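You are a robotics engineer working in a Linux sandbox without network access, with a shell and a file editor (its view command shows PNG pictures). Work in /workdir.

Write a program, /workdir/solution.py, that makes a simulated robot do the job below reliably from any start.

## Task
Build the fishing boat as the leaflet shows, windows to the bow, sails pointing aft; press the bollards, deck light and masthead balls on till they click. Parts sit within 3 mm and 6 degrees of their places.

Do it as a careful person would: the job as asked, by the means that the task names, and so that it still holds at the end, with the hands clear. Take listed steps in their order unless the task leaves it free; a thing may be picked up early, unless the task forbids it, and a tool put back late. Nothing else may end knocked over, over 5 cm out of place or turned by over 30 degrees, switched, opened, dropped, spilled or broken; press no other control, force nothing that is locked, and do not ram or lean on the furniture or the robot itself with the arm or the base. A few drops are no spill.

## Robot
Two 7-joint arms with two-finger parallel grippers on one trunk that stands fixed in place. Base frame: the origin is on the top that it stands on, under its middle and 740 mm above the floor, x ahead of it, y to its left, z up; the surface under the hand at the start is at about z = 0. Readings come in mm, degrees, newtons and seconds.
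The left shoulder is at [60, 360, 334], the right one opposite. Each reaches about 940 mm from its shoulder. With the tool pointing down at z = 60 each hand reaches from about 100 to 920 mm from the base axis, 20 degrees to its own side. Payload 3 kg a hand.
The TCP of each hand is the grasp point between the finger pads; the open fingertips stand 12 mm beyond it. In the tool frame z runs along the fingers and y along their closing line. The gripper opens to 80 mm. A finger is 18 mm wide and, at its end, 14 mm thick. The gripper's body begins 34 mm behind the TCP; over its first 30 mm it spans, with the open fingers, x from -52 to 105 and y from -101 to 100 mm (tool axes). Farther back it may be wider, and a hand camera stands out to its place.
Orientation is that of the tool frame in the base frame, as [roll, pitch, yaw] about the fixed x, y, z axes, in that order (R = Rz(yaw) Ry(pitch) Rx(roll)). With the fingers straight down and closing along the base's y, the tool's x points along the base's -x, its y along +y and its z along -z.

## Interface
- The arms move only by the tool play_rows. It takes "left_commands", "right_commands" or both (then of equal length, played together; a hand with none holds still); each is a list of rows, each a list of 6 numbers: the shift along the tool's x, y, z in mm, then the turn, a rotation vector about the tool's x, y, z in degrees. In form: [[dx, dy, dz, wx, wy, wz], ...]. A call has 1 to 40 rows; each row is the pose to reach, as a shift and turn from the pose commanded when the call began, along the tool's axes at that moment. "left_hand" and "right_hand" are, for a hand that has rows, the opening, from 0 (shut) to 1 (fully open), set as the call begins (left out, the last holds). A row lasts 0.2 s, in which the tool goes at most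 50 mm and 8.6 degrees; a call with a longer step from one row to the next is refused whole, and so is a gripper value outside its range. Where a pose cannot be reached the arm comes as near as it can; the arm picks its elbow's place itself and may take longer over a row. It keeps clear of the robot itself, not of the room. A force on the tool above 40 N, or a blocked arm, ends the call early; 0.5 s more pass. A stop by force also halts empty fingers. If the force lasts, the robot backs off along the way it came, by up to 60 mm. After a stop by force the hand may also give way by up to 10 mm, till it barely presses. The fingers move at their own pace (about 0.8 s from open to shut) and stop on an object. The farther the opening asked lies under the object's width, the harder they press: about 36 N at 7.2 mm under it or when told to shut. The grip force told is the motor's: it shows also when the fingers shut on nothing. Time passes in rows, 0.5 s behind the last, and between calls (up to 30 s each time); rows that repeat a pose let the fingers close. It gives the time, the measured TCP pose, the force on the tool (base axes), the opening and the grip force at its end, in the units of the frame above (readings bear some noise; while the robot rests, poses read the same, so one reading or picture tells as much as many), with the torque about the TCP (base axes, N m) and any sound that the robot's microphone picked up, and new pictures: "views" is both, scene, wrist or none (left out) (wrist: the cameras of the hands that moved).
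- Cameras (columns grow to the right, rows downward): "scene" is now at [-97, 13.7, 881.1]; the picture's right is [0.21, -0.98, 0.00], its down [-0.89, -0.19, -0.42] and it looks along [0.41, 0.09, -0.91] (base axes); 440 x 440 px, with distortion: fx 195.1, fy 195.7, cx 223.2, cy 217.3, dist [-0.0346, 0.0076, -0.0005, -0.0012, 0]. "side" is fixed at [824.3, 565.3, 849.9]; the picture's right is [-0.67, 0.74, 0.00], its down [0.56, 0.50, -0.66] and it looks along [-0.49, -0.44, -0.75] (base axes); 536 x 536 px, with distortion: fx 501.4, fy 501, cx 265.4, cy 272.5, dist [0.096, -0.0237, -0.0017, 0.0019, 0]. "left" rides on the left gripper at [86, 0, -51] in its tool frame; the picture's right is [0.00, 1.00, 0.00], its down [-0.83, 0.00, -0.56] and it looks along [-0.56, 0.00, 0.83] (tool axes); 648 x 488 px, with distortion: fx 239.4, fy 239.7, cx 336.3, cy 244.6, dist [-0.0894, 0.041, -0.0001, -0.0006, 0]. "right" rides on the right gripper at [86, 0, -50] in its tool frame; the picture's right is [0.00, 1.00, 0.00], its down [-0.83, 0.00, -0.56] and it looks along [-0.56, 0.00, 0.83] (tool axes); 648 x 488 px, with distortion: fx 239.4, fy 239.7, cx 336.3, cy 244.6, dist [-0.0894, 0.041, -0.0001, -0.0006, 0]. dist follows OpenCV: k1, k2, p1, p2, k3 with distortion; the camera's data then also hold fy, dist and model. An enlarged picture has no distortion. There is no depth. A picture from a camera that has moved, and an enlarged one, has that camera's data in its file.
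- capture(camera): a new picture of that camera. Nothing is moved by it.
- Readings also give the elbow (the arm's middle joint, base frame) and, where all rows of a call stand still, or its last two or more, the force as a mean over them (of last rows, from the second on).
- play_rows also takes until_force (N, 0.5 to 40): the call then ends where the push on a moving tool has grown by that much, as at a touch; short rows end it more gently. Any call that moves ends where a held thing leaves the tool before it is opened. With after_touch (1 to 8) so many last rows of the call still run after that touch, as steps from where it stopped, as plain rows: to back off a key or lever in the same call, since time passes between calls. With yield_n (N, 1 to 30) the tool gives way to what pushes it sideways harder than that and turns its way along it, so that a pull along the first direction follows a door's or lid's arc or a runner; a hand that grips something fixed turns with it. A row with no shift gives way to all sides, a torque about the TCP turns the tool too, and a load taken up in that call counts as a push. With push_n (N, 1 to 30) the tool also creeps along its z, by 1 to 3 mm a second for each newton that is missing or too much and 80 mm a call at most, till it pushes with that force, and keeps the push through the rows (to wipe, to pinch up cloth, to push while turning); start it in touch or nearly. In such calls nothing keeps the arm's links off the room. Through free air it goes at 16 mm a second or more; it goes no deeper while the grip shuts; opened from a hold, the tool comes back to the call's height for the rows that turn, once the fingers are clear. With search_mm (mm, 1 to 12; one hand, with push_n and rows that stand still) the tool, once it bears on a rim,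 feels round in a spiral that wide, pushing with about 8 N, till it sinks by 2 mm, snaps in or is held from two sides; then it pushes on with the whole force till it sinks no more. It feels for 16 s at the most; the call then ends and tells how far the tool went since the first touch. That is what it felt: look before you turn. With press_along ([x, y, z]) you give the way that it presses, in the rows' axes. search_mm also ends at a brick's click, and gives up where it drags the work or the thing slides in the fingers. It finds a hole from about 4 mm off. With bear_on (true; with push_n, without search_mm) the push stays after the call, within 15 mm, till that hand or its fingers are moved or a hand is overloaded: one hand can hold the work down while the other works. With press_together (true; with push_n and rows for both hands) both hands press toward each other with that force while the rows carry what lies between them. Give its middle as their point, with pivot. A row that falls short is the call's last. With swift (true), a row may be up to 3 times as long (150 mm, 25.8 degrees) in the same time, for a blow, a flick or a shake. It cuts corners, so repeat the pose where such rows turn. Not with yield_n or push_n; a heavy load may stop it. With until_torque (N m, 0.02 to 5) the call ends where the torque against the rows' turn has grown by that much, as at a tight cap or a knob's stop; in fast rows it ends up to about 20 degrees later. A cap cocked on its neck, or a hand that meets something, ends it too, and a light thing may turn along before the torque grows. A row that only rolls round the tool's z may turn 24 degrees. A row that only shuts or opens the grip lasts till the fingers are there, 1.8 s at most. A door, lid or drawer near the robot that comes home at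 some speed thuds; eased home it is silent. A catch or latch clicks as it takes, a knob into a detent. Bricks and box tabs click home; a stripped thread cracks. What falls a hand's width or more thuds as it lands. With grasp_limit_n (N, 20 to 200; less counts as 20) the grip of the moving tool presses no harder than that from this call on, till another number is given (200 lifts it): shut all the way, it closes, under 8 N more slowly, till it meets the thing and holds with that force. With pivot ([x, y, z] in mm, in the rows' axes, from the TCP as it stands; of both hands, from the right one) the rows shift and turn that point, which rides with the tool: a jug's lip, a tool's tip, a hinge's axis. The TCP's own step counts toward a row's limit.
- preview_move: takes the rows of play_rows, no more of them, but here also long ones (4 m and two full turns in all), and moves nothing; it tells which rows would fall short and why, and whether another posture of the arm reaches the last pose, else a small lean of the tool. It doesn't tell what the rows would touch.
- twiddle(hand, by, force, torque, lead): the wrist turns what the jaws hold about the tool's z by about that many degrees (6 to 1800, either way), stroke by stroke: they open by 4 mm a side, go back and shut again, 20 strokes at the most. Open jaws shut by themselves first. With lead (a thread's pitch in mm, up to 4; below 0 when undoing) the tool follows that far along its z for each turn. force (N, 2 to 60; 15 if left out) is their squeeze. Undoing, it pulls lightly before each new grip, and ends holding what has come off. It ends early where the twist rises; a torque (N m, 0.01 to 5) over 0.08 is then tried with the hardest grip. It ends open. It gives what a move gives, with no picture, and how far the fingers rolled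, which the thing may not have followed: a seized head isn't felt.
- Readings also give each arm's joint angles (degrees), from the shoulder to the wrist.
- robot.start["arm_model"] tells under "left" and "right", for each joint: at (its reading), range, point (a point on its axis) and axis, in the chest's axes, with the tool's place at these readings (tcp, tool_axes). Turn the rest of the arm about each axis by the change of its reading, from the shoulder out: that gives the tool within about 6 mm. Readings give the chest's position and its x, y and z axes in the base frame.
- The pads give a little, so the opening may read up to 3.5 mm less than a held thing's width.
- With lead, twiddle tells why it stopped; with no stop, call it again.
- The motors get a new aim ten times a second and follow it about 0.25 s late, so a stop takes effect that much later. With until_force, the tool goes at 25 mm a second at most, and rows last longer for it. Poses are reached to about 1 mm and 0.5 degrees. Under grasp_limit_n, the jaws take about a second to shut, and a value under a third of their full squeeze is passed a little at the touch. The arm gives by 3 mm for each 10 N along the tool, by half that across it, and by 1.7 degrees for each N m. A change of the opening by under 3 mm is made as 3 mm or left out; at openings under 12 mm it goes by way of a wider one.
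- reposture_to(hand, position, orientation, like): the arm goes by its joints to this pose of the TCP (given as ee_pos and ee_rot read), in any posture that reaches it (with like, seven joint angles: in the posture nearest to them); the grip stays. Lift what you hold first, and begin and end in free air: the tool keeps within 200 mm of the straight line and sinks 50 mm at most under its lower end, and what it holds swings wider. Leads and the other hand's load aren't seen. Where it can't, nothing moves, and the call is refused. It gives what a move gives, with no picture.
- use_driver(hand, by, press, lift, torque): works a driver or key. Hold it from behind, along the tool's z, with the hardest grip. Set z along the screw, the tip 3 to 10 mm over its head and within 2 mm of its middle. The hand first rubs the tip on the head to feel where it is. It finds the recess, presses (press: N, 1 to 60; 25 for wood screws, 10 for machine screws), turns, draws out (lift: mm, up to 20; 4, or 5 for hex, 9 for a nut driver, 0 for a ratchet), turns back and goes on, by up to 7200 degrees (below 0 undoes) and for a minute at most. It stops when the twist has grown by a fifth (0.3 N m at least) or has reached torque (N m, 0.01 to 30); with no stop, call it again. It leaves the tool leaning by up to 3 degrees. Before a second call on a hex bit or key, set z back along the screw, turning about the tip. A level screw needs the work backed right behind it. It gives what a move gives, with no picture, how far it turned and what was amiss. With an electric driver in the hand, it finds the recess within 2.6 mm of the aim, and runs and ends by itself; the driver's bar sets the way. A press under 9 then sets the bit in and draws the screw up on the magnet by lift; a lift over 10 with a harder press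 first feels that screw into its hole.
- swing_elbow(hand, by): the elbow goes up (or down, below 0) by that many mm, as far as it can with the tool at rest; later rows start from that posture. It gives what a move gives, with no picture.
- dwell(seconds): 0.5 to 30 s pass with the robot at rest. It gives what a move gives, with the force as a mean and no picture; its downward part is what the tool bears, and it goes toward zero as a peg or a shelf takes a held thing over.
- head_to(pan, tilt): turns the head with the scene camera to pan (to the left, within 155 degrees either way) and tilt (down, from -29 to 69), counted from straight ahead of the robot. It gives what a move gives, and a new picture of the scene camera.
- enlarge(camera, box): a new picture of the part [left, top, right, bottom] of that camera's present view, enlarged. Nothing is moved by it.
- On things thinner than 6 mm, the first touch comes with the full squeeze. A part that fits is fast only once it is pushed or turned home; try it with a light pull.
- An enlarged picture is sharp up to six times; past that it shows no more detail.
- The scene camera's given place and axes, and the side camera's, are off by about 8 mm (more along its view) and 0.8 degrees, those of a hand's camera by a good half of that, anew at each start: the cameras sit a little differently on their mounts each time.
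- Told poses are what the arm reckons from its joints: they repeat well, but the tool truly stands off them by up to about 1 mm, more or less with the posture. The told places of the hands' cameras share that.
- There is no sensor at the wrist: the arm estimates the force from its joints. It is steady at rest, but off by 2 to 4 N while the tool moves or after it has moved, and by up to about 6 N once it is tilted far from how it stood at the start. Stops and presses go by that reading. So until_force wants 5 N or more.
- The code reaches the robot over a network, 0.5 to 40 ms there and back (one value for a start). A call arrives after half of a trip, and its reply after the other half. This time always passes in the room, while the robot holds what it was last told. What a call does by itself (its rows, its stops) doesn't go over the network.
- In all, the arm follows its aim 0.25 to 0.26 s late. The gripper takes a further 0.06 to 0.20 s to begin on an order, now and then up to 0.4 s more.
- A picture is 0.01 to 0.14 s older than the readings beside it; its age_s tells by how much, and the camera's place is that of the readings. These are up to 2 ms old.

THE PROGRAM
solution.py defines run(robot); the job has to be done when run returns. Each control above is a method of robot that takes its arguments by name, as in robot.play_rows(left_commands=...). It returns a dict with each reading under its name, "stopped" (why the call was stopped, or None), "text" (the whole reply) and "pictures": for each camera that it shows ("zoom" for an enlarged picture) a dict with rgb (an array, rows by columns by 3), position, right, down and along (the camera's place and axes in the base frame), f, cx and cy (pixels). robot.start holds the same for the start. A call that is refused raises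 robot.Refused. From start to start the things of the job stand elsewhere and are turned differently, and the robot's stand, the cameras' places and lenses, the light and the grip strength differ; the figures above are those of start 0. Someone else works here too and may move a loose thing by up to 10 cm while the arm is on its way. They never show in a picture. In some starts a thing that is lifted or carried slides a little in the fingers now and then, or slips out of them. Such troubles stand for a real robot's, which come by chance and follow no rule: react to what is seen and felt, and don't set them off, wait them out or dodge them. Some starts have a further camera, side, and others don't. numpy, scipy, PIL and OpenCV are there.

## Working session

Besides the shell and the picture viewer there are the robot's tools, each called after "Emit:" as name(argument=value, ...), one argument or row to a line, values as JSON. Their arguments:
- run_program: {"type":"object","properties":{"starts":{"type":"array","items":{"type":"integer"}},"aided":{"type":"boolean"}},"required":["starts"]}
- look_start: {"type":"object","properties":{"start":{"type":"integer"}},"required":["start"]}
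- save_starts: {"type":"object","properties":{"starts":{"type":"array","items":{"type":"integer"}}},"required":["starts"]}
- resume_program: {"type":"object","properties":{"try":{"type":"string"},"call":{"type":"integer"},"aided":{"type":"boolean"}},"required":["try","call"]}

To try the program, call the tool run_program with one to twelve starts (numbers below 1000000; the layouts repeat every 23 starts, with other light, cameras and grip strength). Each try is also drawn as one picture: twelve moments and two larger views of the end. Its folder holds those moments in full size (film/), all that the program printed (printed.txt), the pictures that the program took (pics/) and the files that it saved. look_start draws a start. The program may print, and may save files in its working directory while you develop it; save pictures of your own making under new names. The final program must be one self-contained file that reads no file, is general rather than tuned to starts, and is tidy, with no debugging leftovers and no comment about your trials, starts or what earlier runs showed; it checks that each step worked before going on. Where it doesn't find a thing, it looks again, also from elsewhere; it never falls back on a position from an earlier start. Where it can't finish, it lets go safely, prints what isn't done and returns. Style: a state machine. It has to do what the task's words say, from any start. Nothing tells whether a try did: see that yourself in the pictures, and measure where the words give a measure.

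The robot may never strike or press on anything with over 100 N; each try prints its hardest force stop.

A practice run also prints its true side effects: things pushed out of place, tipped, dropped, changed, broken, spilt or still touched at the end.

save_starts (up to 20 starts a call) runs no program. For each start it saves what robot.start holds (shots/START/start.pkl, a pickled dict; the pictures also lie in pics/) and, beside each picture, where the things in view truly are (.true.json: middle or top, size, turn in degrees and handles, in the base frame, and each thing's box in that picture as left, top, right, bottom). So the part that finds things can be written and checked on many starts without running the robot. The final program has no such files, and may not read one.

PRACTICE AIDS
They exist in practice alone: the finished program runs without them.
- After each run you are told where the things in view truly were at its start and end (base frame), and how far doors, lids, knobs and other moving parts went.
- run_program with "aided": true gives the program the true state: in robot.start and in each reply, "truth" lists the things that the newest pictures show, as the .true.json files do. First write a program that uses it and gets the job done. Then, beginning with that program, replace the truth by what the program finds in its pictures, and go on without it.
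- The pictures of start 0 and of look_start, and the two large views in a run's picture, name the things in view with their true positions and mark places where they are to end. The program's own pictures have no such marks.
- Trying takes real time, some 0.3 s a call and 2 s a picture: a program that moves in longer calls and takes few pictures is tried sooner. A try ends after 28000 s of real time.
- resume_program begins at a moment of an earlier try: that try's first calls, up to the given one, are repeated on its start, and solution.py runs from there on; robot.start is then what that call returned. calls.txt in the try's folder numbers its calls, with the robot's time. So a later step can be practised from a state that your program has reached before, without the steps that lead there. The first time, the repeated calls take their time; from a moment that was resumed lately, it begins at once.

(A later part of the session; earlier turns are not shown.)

View /workdir/v/m1.png

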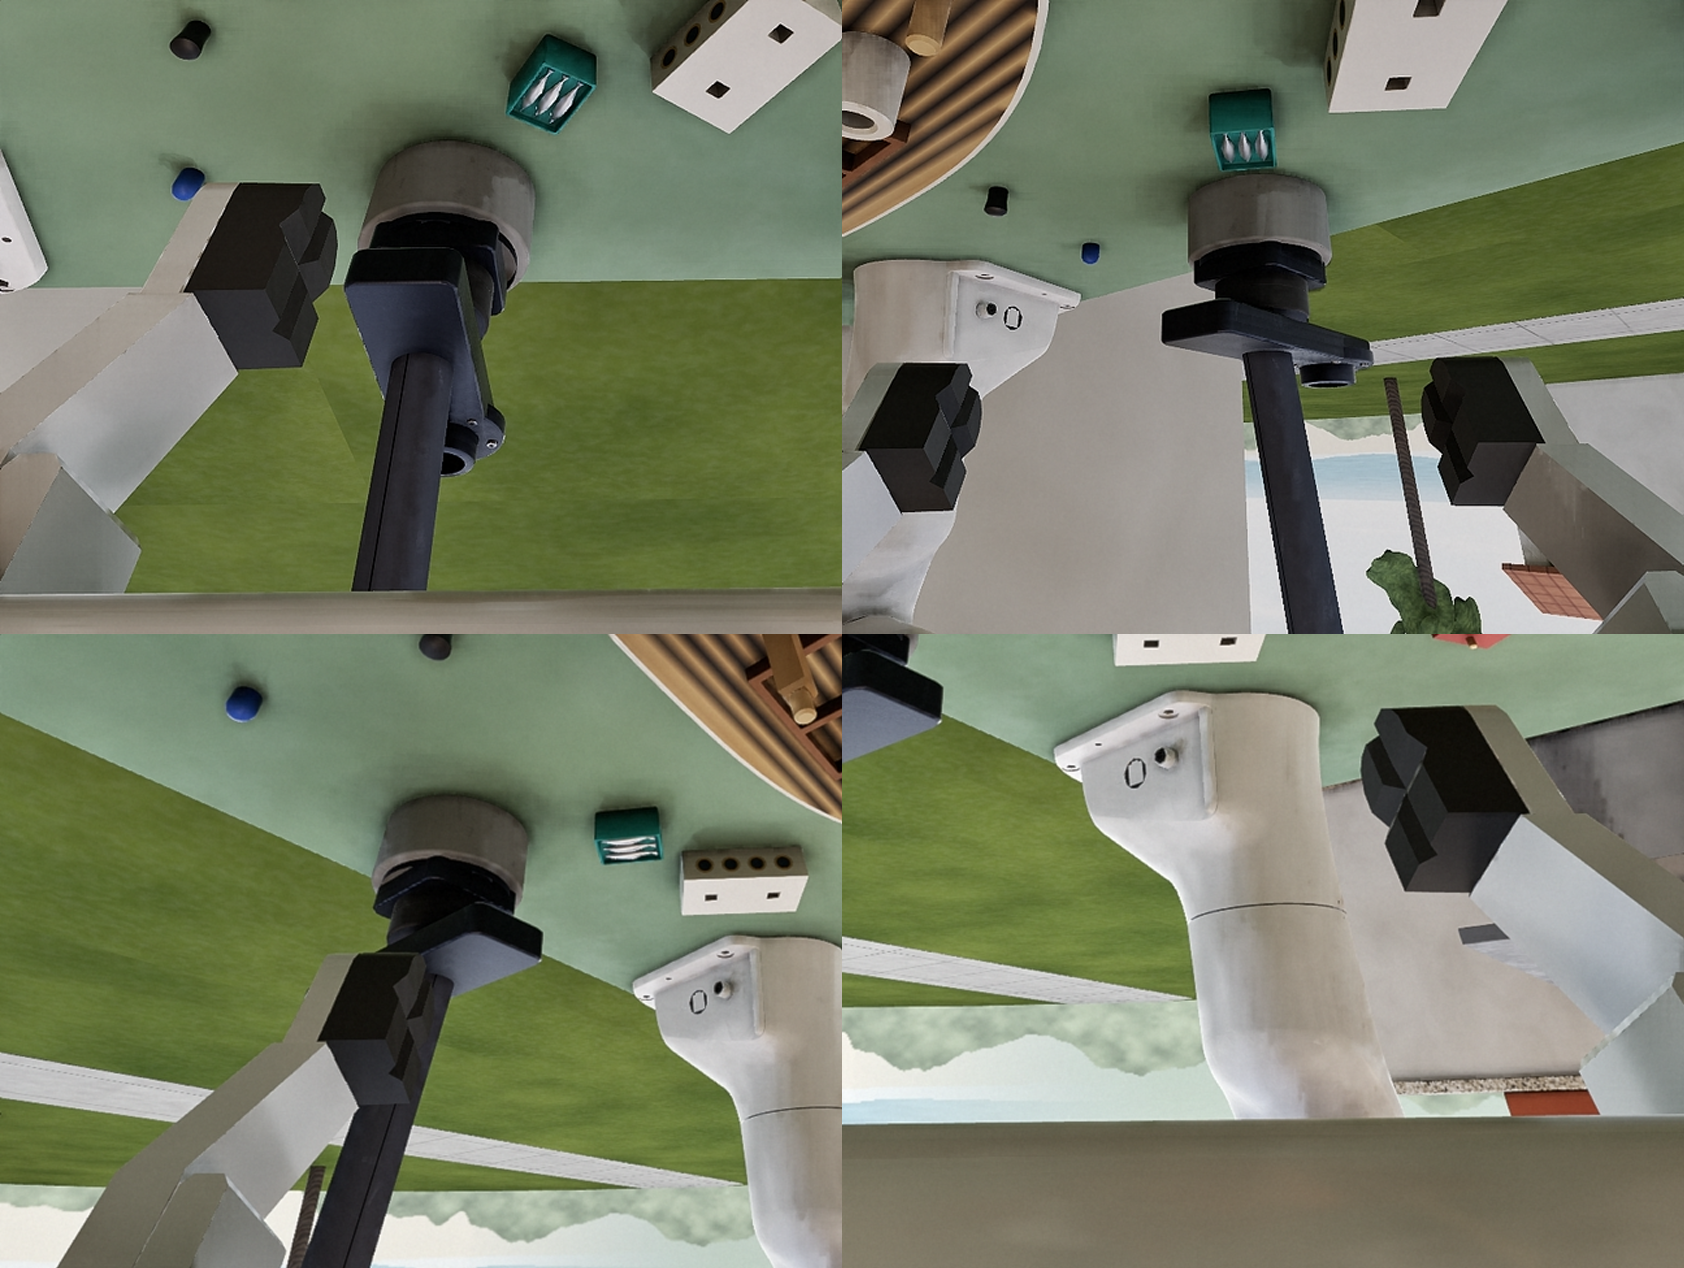

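```bash
cd /workdir/dev; cat > t1.py <<'E'
from off import *
R='../runs/008_start0/'
a=load(R+'r0z'); b=load(R+'r1z'); s=1.3
def A(u,v): return (a,u/s,v/s)
def B(u,v): return (b,(u-842)/s,v/s)
np.set_printoptions(precision=1,suppress=True)
print('nose +y top',tri([A(346,283),B(1162,341)]))
print('nose -y top',tri([A(462,281),B(1228,330)]))
print('nose +y bot',tri([A(356,250),B(1164,312)]))
print('nose -y bot',tri([A(460,250),B(1230,300)]))
print('post foot',tri([A(420,356),B(1266,352)]))
print('socket',tri([A(455,462),B(1328,382)]))
print('foot front',on(*A(452,141),2,0),on(*B(1258,174),2,0), on(*A(380,168),2,0),on(*A(532,180),2,0))
print('foot top front',on(*A(445,212),0,42),on(*B(1260,240),1,-24))
print('post edges',on(*A(353,590),0,0),on(*A(428,590),0,0),on(*A(392,358),0,0),on(*A(449,365),0,0))
print('post edges',on(*B(1242,352),1,0),on(*B(1290,352),1,0),on(*B(1280,630),1,0),on(*B(1342,630),1,0))
c=load(R+'l0b'); Z=np.zeros(6)
def C(u,v,z=0):
    o,r=ray(c,(u-842)/s,(v-634)/s,Z); return o+r*(z-o[2])/r[2]
print('base',C(1055,745),C(1170,691),C(1250,692),C(1318,710))
print('left base',on(*B(1080,293),2,0),on(*B(985,262),2,0),on(*B(857,264),2,0),on(*B(920,260),2,0))
# fingers
f=load(R+'f0'); f15=load(R+'f15'); f40=load(R+'f40');f80=load(R+'f80')
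def T(d,u,v,x):
    o,r=ray(d,u,v); o=d['R'].T@(o-d['p']); r=d['R'].T@r
    return o+r*(x-o[0])/r[0]
for n,(u,v),x in [('tip pad l',(909-648,582-488),9),('tip pad r',(1040-648,580-488),9),('tip white l',(874-648,583-488),9),('tip white r',(1077-648,580-488),9),('pad root l',(902-648,694-488),9),('pad root r',(1050-648,693-488),9),('white root',(858-648,697-488),9),('white root r',(1090-648,694-488),9),('step',(846-648,699-488),9),('step r',(1103-648,695-488),9),('far root',(921-648,775-488),-9),('far root r',(1033-648,774-488),-9),('knee out',(712-648,862-488),10),('knee out r',(1244-648,856-488),10),('knee in',(800-648,863-488),10),('knee in r',(1152-648,859-488),10),('inner',(860-648,866-488),10),('inner r',(1094-648,862-488),10),('low',(683-648,975-488),10)]:
    print(n,T(f,u,v,x))
print('f40 inner',T(f40,826-648,98,9),T(f40,1126-648,93,9))
print('palm',[T(f80,324,348,x) for x in (15,18,20,25)])
E
python3 t1.py
```

```text
nose +y top [ 70.5  23.9 105.6]
nose -y top [ 75.7 -30.7 107.9]
nose +y bot [69.  24.4 87.8]
nose -y bot [ 69.  -26.4  88.8]
post foot [  0.2  -0.4 104.9]
socket [-67.1 -10.4 122.3]
foot front [47.4 -4.1  0. ] [ 37.2 -29.3   0. ] [24.  43.5  0. ] [ 10.9 -49.5   0. ]
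foot top front [42.  -7.4 46. ] [ 31.5 -24.   43.3]
post edges [  0.    9.  197.8] [  0.  -22.1 198.1] [  0.   15.5 103.5] [  0.  -14.8 107.4]
post edges [ 23.2   0.  109.1] [-32.6   0.  102.4] [ -1.7   0.  253.5] [-68.6   0.  264.1]
base [ -55.  -278.8    0. ] [  73.3 -255.5   -0. ] [ 117.9 -295.4   -0. ] [ 143.7 -357.6    0. ]
left base [-75.6 293.1   0. ] [ 54.8 271.    0. ] [131.4 364.5   0. ] [ 98.  309.7   0. ]
tip pad l [ 9.  -8.1  9.9]
tip pad r [ 9.   8.7 10. ]
tip white l [  9.  -12.5   9.8]
tip white r [ 9.  13.4 10. ]
pad root l [ 9.  -7.8 -5.3]
pad root r [ 9.   8.6 -5.4]
white root [  9.  -12.7  -5.6]
white root r [ 9.  13.1 -5.5]
step [  9.  -14.   -5.8]
step r [ 9.  14.5 -5.7]
far root [-9.  -6.6 -5. ]
far root r [-9.   7.3 -5.1]
knee out [ 10.  -24.  -22.2]
knee out r [ 10.   25.  -22.2]
knee in [ 10.  -15.9 -22.4]
knee in r [ 10.   16.5 -22.4]
inner [ 10.  -10.3 -22.7]
inner r [ 10.   11.2 -22.6]
low [ 10.  -24.1 -30.6]
f40 inner [  9.  -18.6   9.6] [ 9.  19.6  9.8]
palm [array([ 15. ,   0.1, -34.4]), array([ 18. ,   0.1, -35.2]), array([ 20. ,   0.1, -35.7]), array([ 25. ,   0.2, -37.1])]
```

```bash
cd /workdir; ls runs/006_start0/*.png | xargs -n1 basename | tr '\n' ' '; cat dev/g_parts.py; R=runs/006_start0; python3 mont.py v/m1.png 3 0.85 $R/ball_*.png $R/bollard_*.png $R/collar_*.png $R/mast_0.png $R/mast_1.png; cat shots/0/pics/*scene*.true.json | head -50
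```

```text
ball_0.png ball_1.png ball_2.png bollard_0.png bollard_1.png cabin_roof_0.png cabin_roof_1.png cabin_roof_2.png collar_0.png collar_1.png deck_light_0.png deck_light_1.png deck_light_2.png deckhouse_0.png deckhouse_1.png deckhouse_2.png film.png mast_0.png mast_1.png mast_2.png mastfoot_0.png mastfoot_1.png orange_fish_load_0.png orange_fish_load_1.png orange_fish_load_2.png osail_0.png osail_1.png osail_2.png smokestack_0.png smokestack_1.png smokestack_2.png teal_fish_load_0.png teal_fish_load_1.png wheelhouse_0.png wheelhouse_1.png wheelhouse_2.png winch_drum_0.png winch_drum_1.png winch_drum_2.png wsail_0.png wsail_1.png from geo import *
R='/workdir/runs/006_start0/'
out=[]
def do(names,build,par,free,pose,ps=[1,1,.3,.05,.05,2],show=(0,1),srch=3,**k):
    views=[V(R+n) for n in names]
    pose,sc=search(views[0],build(par),[pose],grid(span(srch,.3),span(srch,.3),[0]))
    print(names[0],end=': ')
    sh,P=learn(views,build,par,free,pose,ps,**k)
    out.extend(draw(views[i],[(sh,P[i])]) for i in show)
N=lambda n,*k:[f'{n}_{i}' for i in k]
def sidewin(l,h,x,y,z): return np.array([[x+a*l/2,y,z+b*h/2] for a,b in ((1,1),(-1,1),(-1,-1),(1,-1))])
def frontwin(l,h,x,y,z): return np.array([[x,y+a*l/2,z+b*h/2] for a,b in ((1,1),(-1,1),(-1,-1),(1,-1))])
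par=dict(l=40,w=46,h=32,ho=9,hx=0,sl=16,sx=9,wz=21,wh=12,fl=12,fy=13.5)
do(N('wheelhouse',0,1,2),lambda p:Shape([block(p['l'],p['w'],0,p['h'])],[rectangle(p['ho'],p['ho'],p['h'],p['hx'])]+[sidewin(p['sl'],p['wh'],p['sx'],s*p['w']/2,p['wz']) for s in(1,-1)]+[frontwin(p['fl'],p['wh'],p['l']/2,s*p['fy'],p['wz']) for s in(1,0,-1)],1),par,list(par),frame([432,-172,0],-67),show=(0,2),widths=(16,12,10,8,6,4,3,2,2))
par=dict(l=46,w=58,h=6,ho=9,hx=0,px=0,py=19,pr=2.5,pz=15)
do(N('cabin_roof',0,1,2),lambda p:Shape([block(p['l'],p['w'],0,p['h'])]+[lathe([(p['pr'],p['h']),(p['pr'],p['pz']-.8),(p['pr']-.7,p['pz'])],p['px'],s*p['py']) for s in (1,-1)],[rectangle(p['ho'],p['ho'],p['h'],p['hx'])],1),par,list(par),frame([278,-305,0],-59))
par=dict(r=12,h=46,r2=12.4,b0=28,b1=38,ho=4.5)
do(N('smokestack',0,1,2),lambda p:Shape([lathe([(p['r'],0),(p['r'],p['h'])]),lathe([(p['r2'],p['b0']),(p['r2'],p['b1'])])],[circle(p['ho'],p['h'])],1),par,list(par),frame([400,-322,0]),widths=(16,12,10,8,6,4,3,2,2))
par=dict(r=8,z1=14,r2=5,z2=18.5,r3=1.5,h=20,ho=3.5)
do(N('deck_light',1,0,2),lambda p:Shape([lathe([(p['r'],0),(p['r'],p['z1']),(p['r2'],p['z2']),(p['r3'],p['h'])])],[circle(p['ho'],0)],1),par,['r','z1','r2','z2','h','ho'],frame([410,-94,8],-17+0)@frame(rotation=spin([0,90,0]))@frame([0,0,-10]) if 0 else frame([410,-94,8],5)@frame(rotation=spin([0,90,0]))@frame([0,0,-10]),ps=[1,1,1,10,1,0],widths=(20,16,12,10,8,6,4,3,2,2))
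par=dict(l=32,w=44,h=24,t=2)
do(N('orange_fish_load',1,0,2),lambda p:Shape([block(p['l'],p['w'],0,p['h'])],[rectangle(p['l']-2*p['t'],p['w']-2*p['t'],p['h'])],1),par,list(par),frame([537,-183,0],130))
par=dict(r=11,h=22,t=3,r2=10,ho=4.5)
do(N('winch_drum',0,1,2),lambda p:Shape([lathe([(p['r'],0),(p['r'],p['t'])]),lathe([(p['r'],p['h']-p['t']),(p['r'],p['h'])]),lathe([(p['r2'],p['t']),(p['r2'],p['h']-p['t'])])],[circle(p['ho'],p['h'])],1),par,list(par),frame([486,61,0]),show=(0,))
par=dict(l=90,w=54,h=26,ho=9,hx=23.5,hx2=-23.5)
do(N('deckhouse',0,1,2),lambda p:Shape([block(p['l'],p['w'],0,p['h'])],[rectangle(p['ho'],p['ho'],p['h'],p['hx']),rectangle(p['ho'],p['ho'],p['h'],p['hx2'])],1),par,list(par),frame([132,-169,0],-37),show=(0,))
mont(out,'/workdir/v/a.png',4,.75)
{"time_s": 0.0, "things": [{"name": "boat hull", "centre": [285.0, 40.0, 68.0], "size": [365.0, 115.0, 136.0], "yaw": -90.0, "tilt": 0, "foot_top_z": [0.0, 136.0], "box": [194, 201, 275, 236]}, {"name": "deckhouse", "centre": [132.0, -169.0, 13.0], "size": [90.0, 54.0, 26.0], "yaw": -37.0, "tilt": 0, "foot_top_z": [0.0, 26.0], "box": [263, 249, 286, 273]}, {"name": "wheelhouse", "centre": [432.0, -172.0, 16.0], "size": [40.0, 46.0, 32.0], "yaw": -67.0, "tilt": 0, "foot_top_z": [0.0, 32.0], "box": [276, 197, 287, 209]}, {"name": "cabin roof", "centre": [278.0, -305.0, 8.0], "size": [46.0, 58.0, 15.0], "yaw": -59.0, "tilt": 0, "foot_top_z": [0.0, 15.0], "box": [298, 231, 313, 245]}, {"name": "red side lamp", "centre": [362.0, 593.0, 9.0], "size": [13.0, 13.0, 17.0], "yaw": -5.0, "tilt": 0, "foot_top_z": [0.0, 17.0]}, {"name": "green side lamp", "centre": [371.0, 528.0, 9.0], "size": [13.0, 13.0, 17.0], "yaw": -174.0, "tilt": 0, "foot_top_z": [0.0, 17.0]}, {"name": "smokestack", "centre": [400.0, -322.0, 23.0],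 "size": [25.0, 25.0, 46.0], "yaw": 97.0, "tilt": 0, "foot_top_z": [0.0, 46.0], "box": [307, 210, 316, 218]}, {"name": "teal fish load", "centre": [105.0, -67.0, 12.0], "size": [32.0, 44.0, 24.0], "yaw": -122.0, "tilt": 0, "foot_top_z": [0.0, 24.0], "box": [244, 256, 257, 269]}, {"name": "orange fish load", "centre": [537.0, -183.0, 12.0], "size": [32.0, 44.0, 24.0], "yaw": 130.0, "tilt": 0, "foot_top_z": [0.0, 24.0], "box": [280, 182, 291, 192]}, {"name": "winch drum", "centre": [486.0, 61.0, 11.0], "size": [22.0, 22.0, 22.0], "yaw": 165.0, "tilt": 0, "foot_top_z": [0.0, 22.0], "box": [236, 183, 240, 189]}, {"name": "mast", "centre": [474.0, 205.0, 82.0], "size": [10.0, 10.0, 140.0], "yaw": -88.0, "tilt": 0, "foot_top_z": [12.0, 152.0], "box": [209, 166, 211, 181]}, {"name": "orange sail", "centre": [403.0, 239.0, 54.0], "size": [86.0, 16.0, 85.0], "yaw": -88.0, "tilt": 1, "foot_top_z": [11.0, 97.0], "box": [194, 183, 210, 195]}, {"name": "mast", "centre": [469.0, 355.0, 82.0], "size": [10.0, 10.0, 140.0], "yaw": -88.0, "tilt": 0, "foot_top_z": [12.0, 152.0], "box": [178, 161, 184, 177]}, {"name": "white sail", "centre": [399.0, 342.0, 48.0], "size": [64.0, 16.0, 72.0], "yaw": -88.0, "tilt": 1, "foot_top_z": [11.0, 84.0], "box": [177, 182, 188, 192]}, {"name": "mast collar", "centre": [390.0, 416.0, 8.0], "size": [19.0, 19.0, 16.0], "yaw": -80.0, "tilt": 0, "foot_top_z": [0.0, 16.0]}, {"name": "deck light", "centre": [410.0, -94.0, 8.0], "size": [16.0, 16.0, 20.0], "yaw": 17.0, "tilt": 90, "foot_top_z": [0.0, 16.0]}]}
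```

View /workdir/v/m1.png

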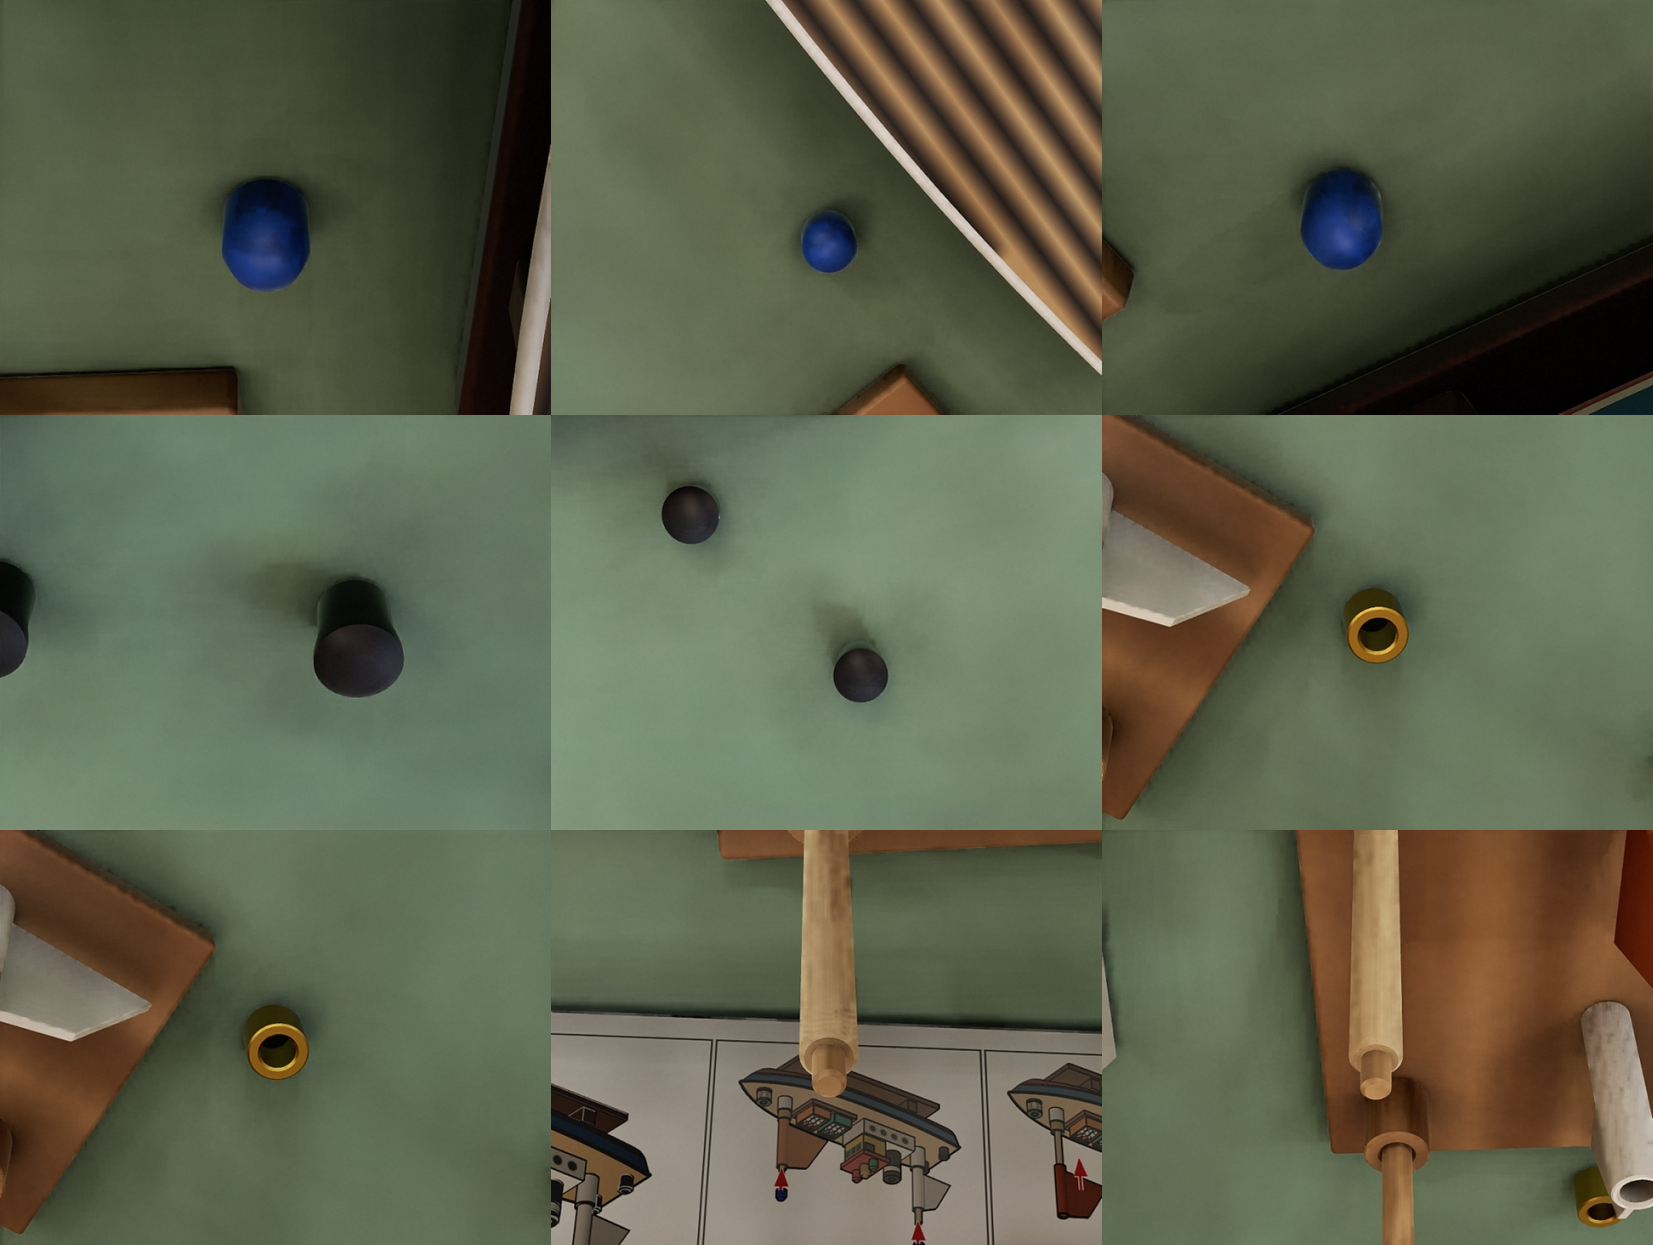

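```bash
cd /workdir; R=runs/006_start0; python3 mont.py v/m1.png 3 0.9 $R/osail_*.png $R/wsail_*.png $R/mastfoot_*.png $R/mast_2.png $R/deck_light_2.png
```

```text
(no output)
```

View /workdir/v/m1.png

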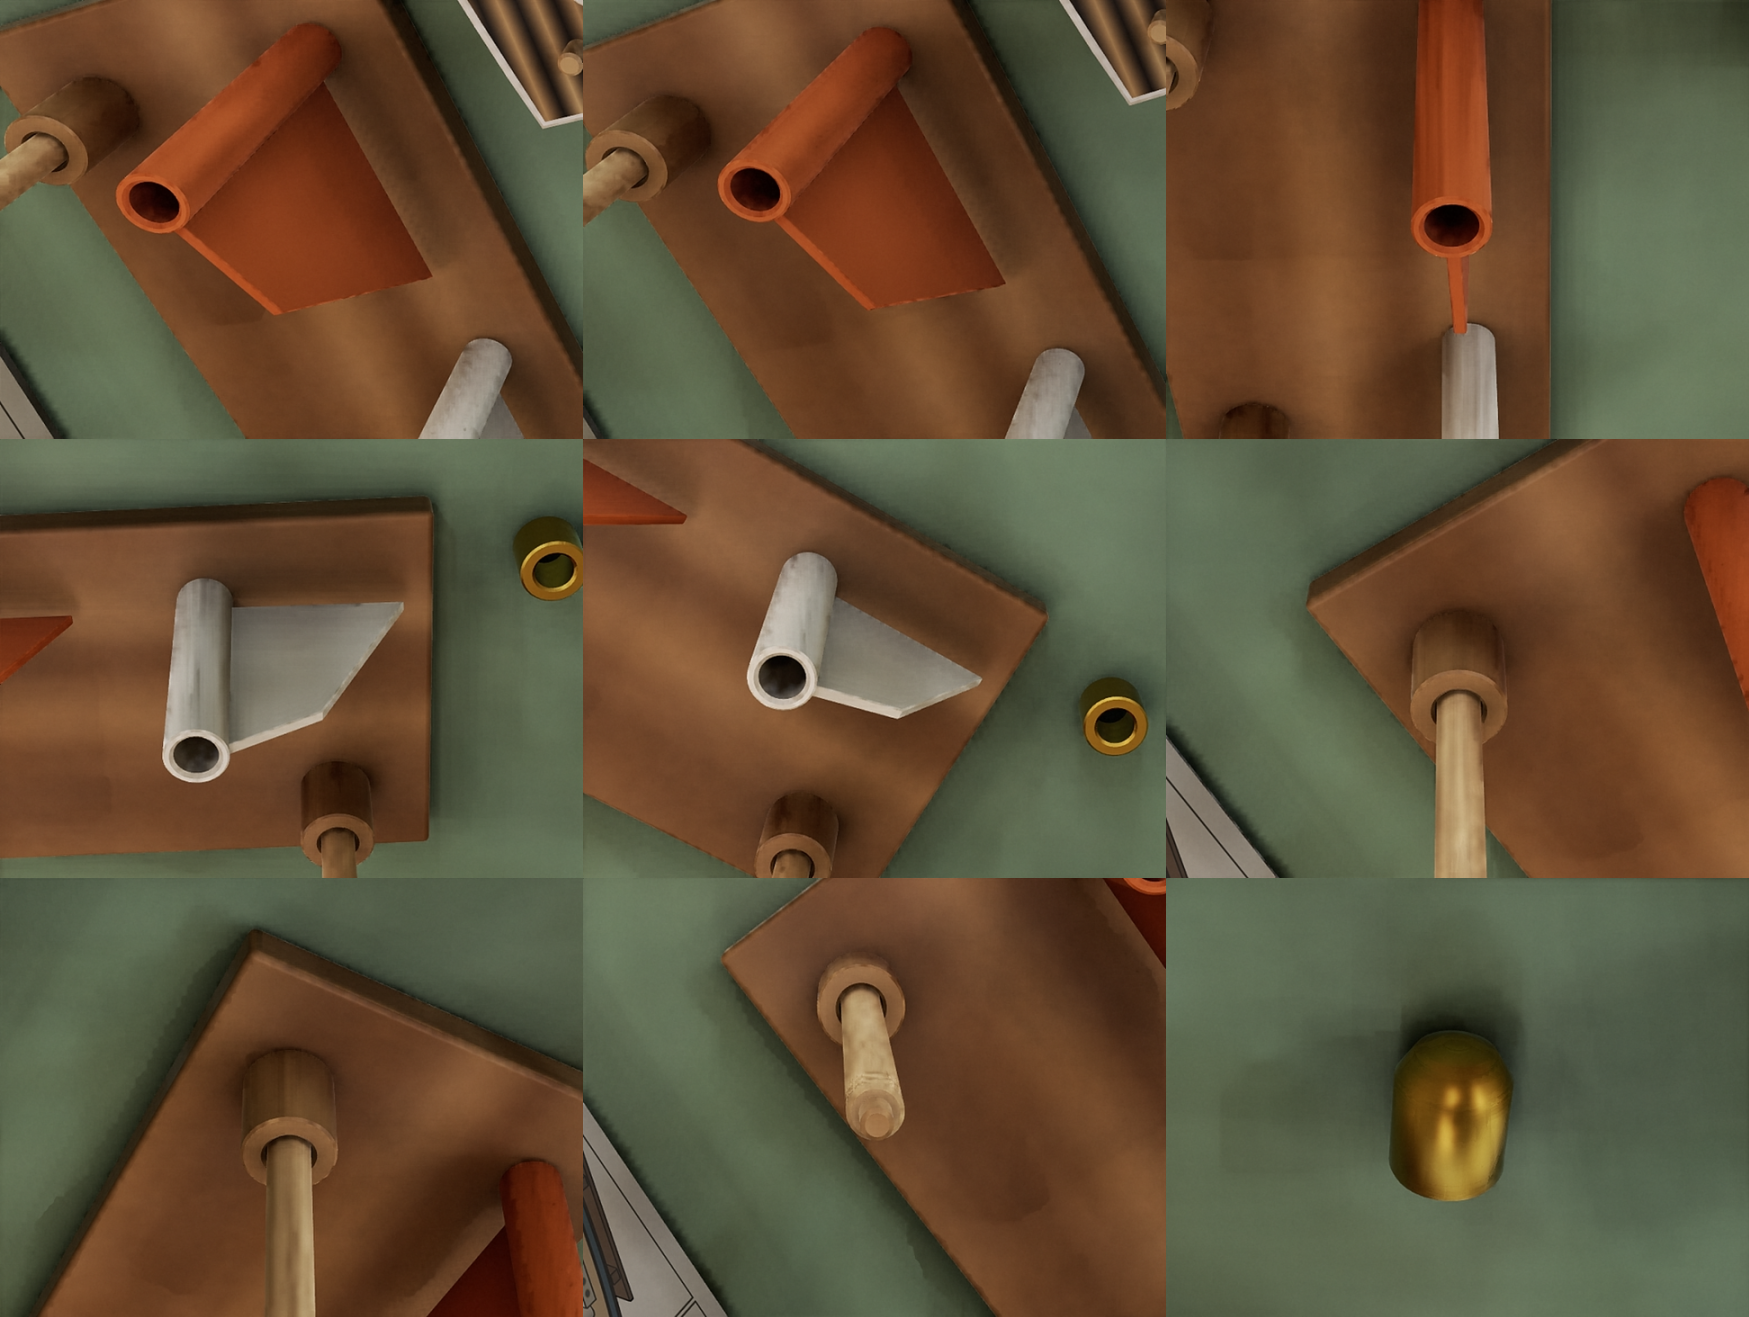

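```bash
cd /workdir/dev; cat > t2.py <<'E'
from off import *
R='../runs/006_start0/'
np.set_printoptions(precision=1,suppress=True)
names=['osail_0','osail_1','osail_2','wsail_0','wsail_1','mastfoot_0','mastfoot_1','mast_2']
D=[load(R+n) for n in names]
def P(u,v):
    k=int(u//583)+3*int(v//439); return (D[k],(u%583)/.9,(v%439)/.9)
print('o top',tri([P(153,202),P(1452,226)]))
print('o web', [on(*P(*p),0,402.5) for p in [(183,229),(277,314),(432,276),(326,84)]])
print('w top',tri([P(196,755),P(782,679)]))
print('w web', [on(*P(*p),0,399) for p in [(230,750),(323,718),(403,605),(233,607)]], tri([P(323,718),P(898,715)]),tri([P(403,605),P(981,680)]))
print('rack',[on(*P(*p),2,12) for p in [(432,513),(429,838),(1046,618),(1308,604),(255,952),(724,960)]])
print('socket',tri([P(1458,706),P(290,1152),P(861,1003)]), tri([P(338,838),P(793,861)]))
print('tip',tri([P(875,1125),(load(R+'mast_0'),(829-551)/.85,(1083-830)/.85)]))
names=['ball_0','ball_1','ball_2','bollard_0','bollard_1','collar_0','collar_1','mast_0','mast_1']
D=[load(R+n) for n in names]
def P(u,v):
    k=int(u//551)+3*int(v//415); return (D[k],(u%551)/.85,(v%415)/.85)
print('ball',tri([P(266,234),P(829,241),P(1342,218)]))
print('bollard',tri([P(358,660),P(860,674)]))
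print('collar',tri([P(1378,634),P(278,1051)]),on(*P(1378,634),2,16))
print('mast1',on(*P(1376,1088),2,152))
E
python3 t2.py
```

```text
o top [403.9 204.   96.6]
o web [array([402.5, 213. ,  94.9]), array([402.5, 246.7,  82.8]), array([402.5, 282.3,  14.9]), array([402.5, 212.1,  17.9])]
w top [400.8 319.3  81.6]
w web [array([399. , 327.5,  82. ]), array([399. , 350. ,  69.5]), array([399., 374.,  16.]), array([399. , 326.1,  16.1])] [399.7 349.8  68.2] [397.4 373.7  18.7]
rack [array([372.2, 381.2,  12. ]), array([489.7, 386.2,  12. ]), array([373.6, 380.3,  12. ]), array([498.3, 176.4,  12. ]), array([499.2, 176. ,  12. ]), array([498.7, 177.6,  12. ])]
socket [473.7 204.6  37. ] [468.5 355.3  35.1]
tip [474.4 205.5 150.2]
ball [373.7 128.1   6.1]
bollard [137.4 119.5  15.9]
collar [ 453.8  493.3 -196.2] [388.6 415.4  16. ]
mast1 [474.1 204.  152. ]
```

```bash
cd /workdir/dev; cat > g_parts2.py <<'E'
exec(open('g_parts.py').read().split("par=dict(l=40")[0])
W=(16,12,10,8,6,4,3,2,2)
par=dict(r=7.5,z1=9,r2=5.5,z2=14,r3=2,h=16.5)
do(N('ball',0,1,2),lambda p:Shape([lathe([(p['r'],0),(p['r'],p['z1']),(p['r2'],p['z2']),(p['r3'],p['h'])])],[],.7),par,['r','z1','r2','z2','h'],frame([373.7,128.1,0]),widths=W,show=(0,2))
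par=dict(r=6.3,z1=8,r2=7.5,z2=16,h=18)
do(N('bollard',0,1),lambda p:Shape([lathe([(p['r'],0),(p['r'],p['z1'])]),lathe([(p['r'],p['z1']),(p['r2'],p['z2']),(.5,p['h'])])],[],.7),par,['r','z1','r2','z2'],frame([137.4,119.5,0]),widths=W)
par=dict(r=9.5,h=16,ho=5.7,c=.8)
do(N('collar',0,1),lambda p:Shape([lathe([(p['r'],0),(p['r'],p['h']-p['c']),(p['r']-p['c'],p['h'])])],[circle(p['ho'],p['h'])],.7),par,['r','h','ho'],frame([389,415.4,0]),widths=W,show=(0,))
par=dict(r=5,z1=130,r2=3,h=140,c=.8)
do(N('mast',0,1,2),lambda p:Shape([lathe([(p['r'],30),(p['r'],p['z1'])]),lathe([(p['r2'],p['z1']),(p['r2'],p['h']-p['c']),(p['r2']-p['c'],p['h'])])],[],.7),par,['r','z1','r2','h'],frame([474.2,205,12]),ps=[1,1,.3,1,1,0],widths=W,show=(0,1))
def web(pts,t): return np.array([[[-x,s*t/2,z] for x,z in pts] for s in (-1,1)])
def sail(p): return Shape([lathe([(p['r'],0),(p['r'],p['h'])]),web([(7,p['z0']),(p['x1'],p['z1']),(p['x2'],p['z2']),(7,p['z3'])],p['t'])],[circle(p['ho'],p['h'])],.9)
par=dict(r=8,h=85,ho=5.7,z0=5,x1=78,z1=5,x2=43,z2=70,z3=83,t=2.4)
do(N('osail',0,1,2),sail,par,list(par),frame([403.7,203.5,12],-88),ps=[1,1,.1,1,1,2],widths=W,show=(0,2))
par=dict(r=8,h=72,ho=5.7,z0=5,x1=56,z1=5,x2=31,z2=58,z3=70,t=2.4)
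do(N('wsail',0,1),sail,par,list(par),frame([400.5,318.5,12],-88),ps=[1,1,.1,1,1,2],widths=W)
par=dict(l=210,w=120,h=12,sr=10.5,sh=37,sx=75,sy=35,sx2=-75)
rack=lambda p:Shape([block(p['l'],p['w'],0,p['h'])]+[lathe([(p['sr'],p['h']),(p['sr'],p['sh'])],x,p['sy']) for x in (p['sx'],p['sx2'])],[],1.5)
do(['wsail_0','mastfoot_0','mastfoot_1','wsail_1','osail_0','osail_2','mast_2','mast_1'],rack,par,list(par),frame([436,278.5,0],-88),widths=W,each=.3)
mont(out,'/workdir/v/a.png',4,.7)
E
python3 g_parts2.py
```

```text
ball_0: r=7.32(0.06) z1=10.41(0.37) r2=5.70(0.23) z2=14.16(0.36) h=16.50(2.00) | pose [3.7378e+02 1.2825e+02 1.2000e-01] [ 0.    0.   -0.05] share 0.82
bollard_0: r=6.05(0.09) z1=7.28(0.34) r2=7.53(0.04) z2=15.99(0.25) | pose [1.3721e+02 1.1950e+02 4.0000e-02] [-0.   -0.    0.02] share 0.72
collar_0: r=9.61(0.04) h=15.54(0.26) ho=6.29(0.06) | pose [3.8943e+02 4.1591e+02 1.0000e-02] [ 0.   -0.    0.15] share 0.91
mast_0: r=5.05(0.02) z1=129.98(0.36) r2=2.84(0.03) h=139.46(0.33) | pose [474.21 205.54  11.98] [-0.   -0.03  0.  ] share 0.86
osail_0: r=8.03(0.02) h=84.28(0.18) ho=5.46(0.06) z0=6.46(0.28) x1=77.98(0.19) z1=8.15(0.34) x2=42.77(0.17) z2=70.91(0.26) z3=83.06(0.21) t=2.93(0.09) | pose [404.25 202.59  12.04] [ -0.85  -0.98 -87.89] share 0.84
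wsail_0: r=8.03(0.03) h=70.45(0.42) ho=5.45(0.10) z0=3.33(0.41) x1=58.09(0.24) z1=6.50(0.95) x2=30.96(0.21) z2=59.44(0.59) z3=71.12(0.47) t=0.02(0.11) | pose [400.02 317.62  12.  ] [ -1.14  -0.78 -86.94] share 0.83
wsail_0: l=210.19(0.25) w=119.19(0.11) h=10.81(0.12) sr=11.05(0.04) sh=37.02(0.17) sx=74.75(0.15) sy=34.97(0.07) sx2=-75.47(0.15) | pose [4.3642e+02 2.7871e+02 1.3000e-01] [-1.000e-02  0.000e+00 -8.782e+01] share 0.77
```

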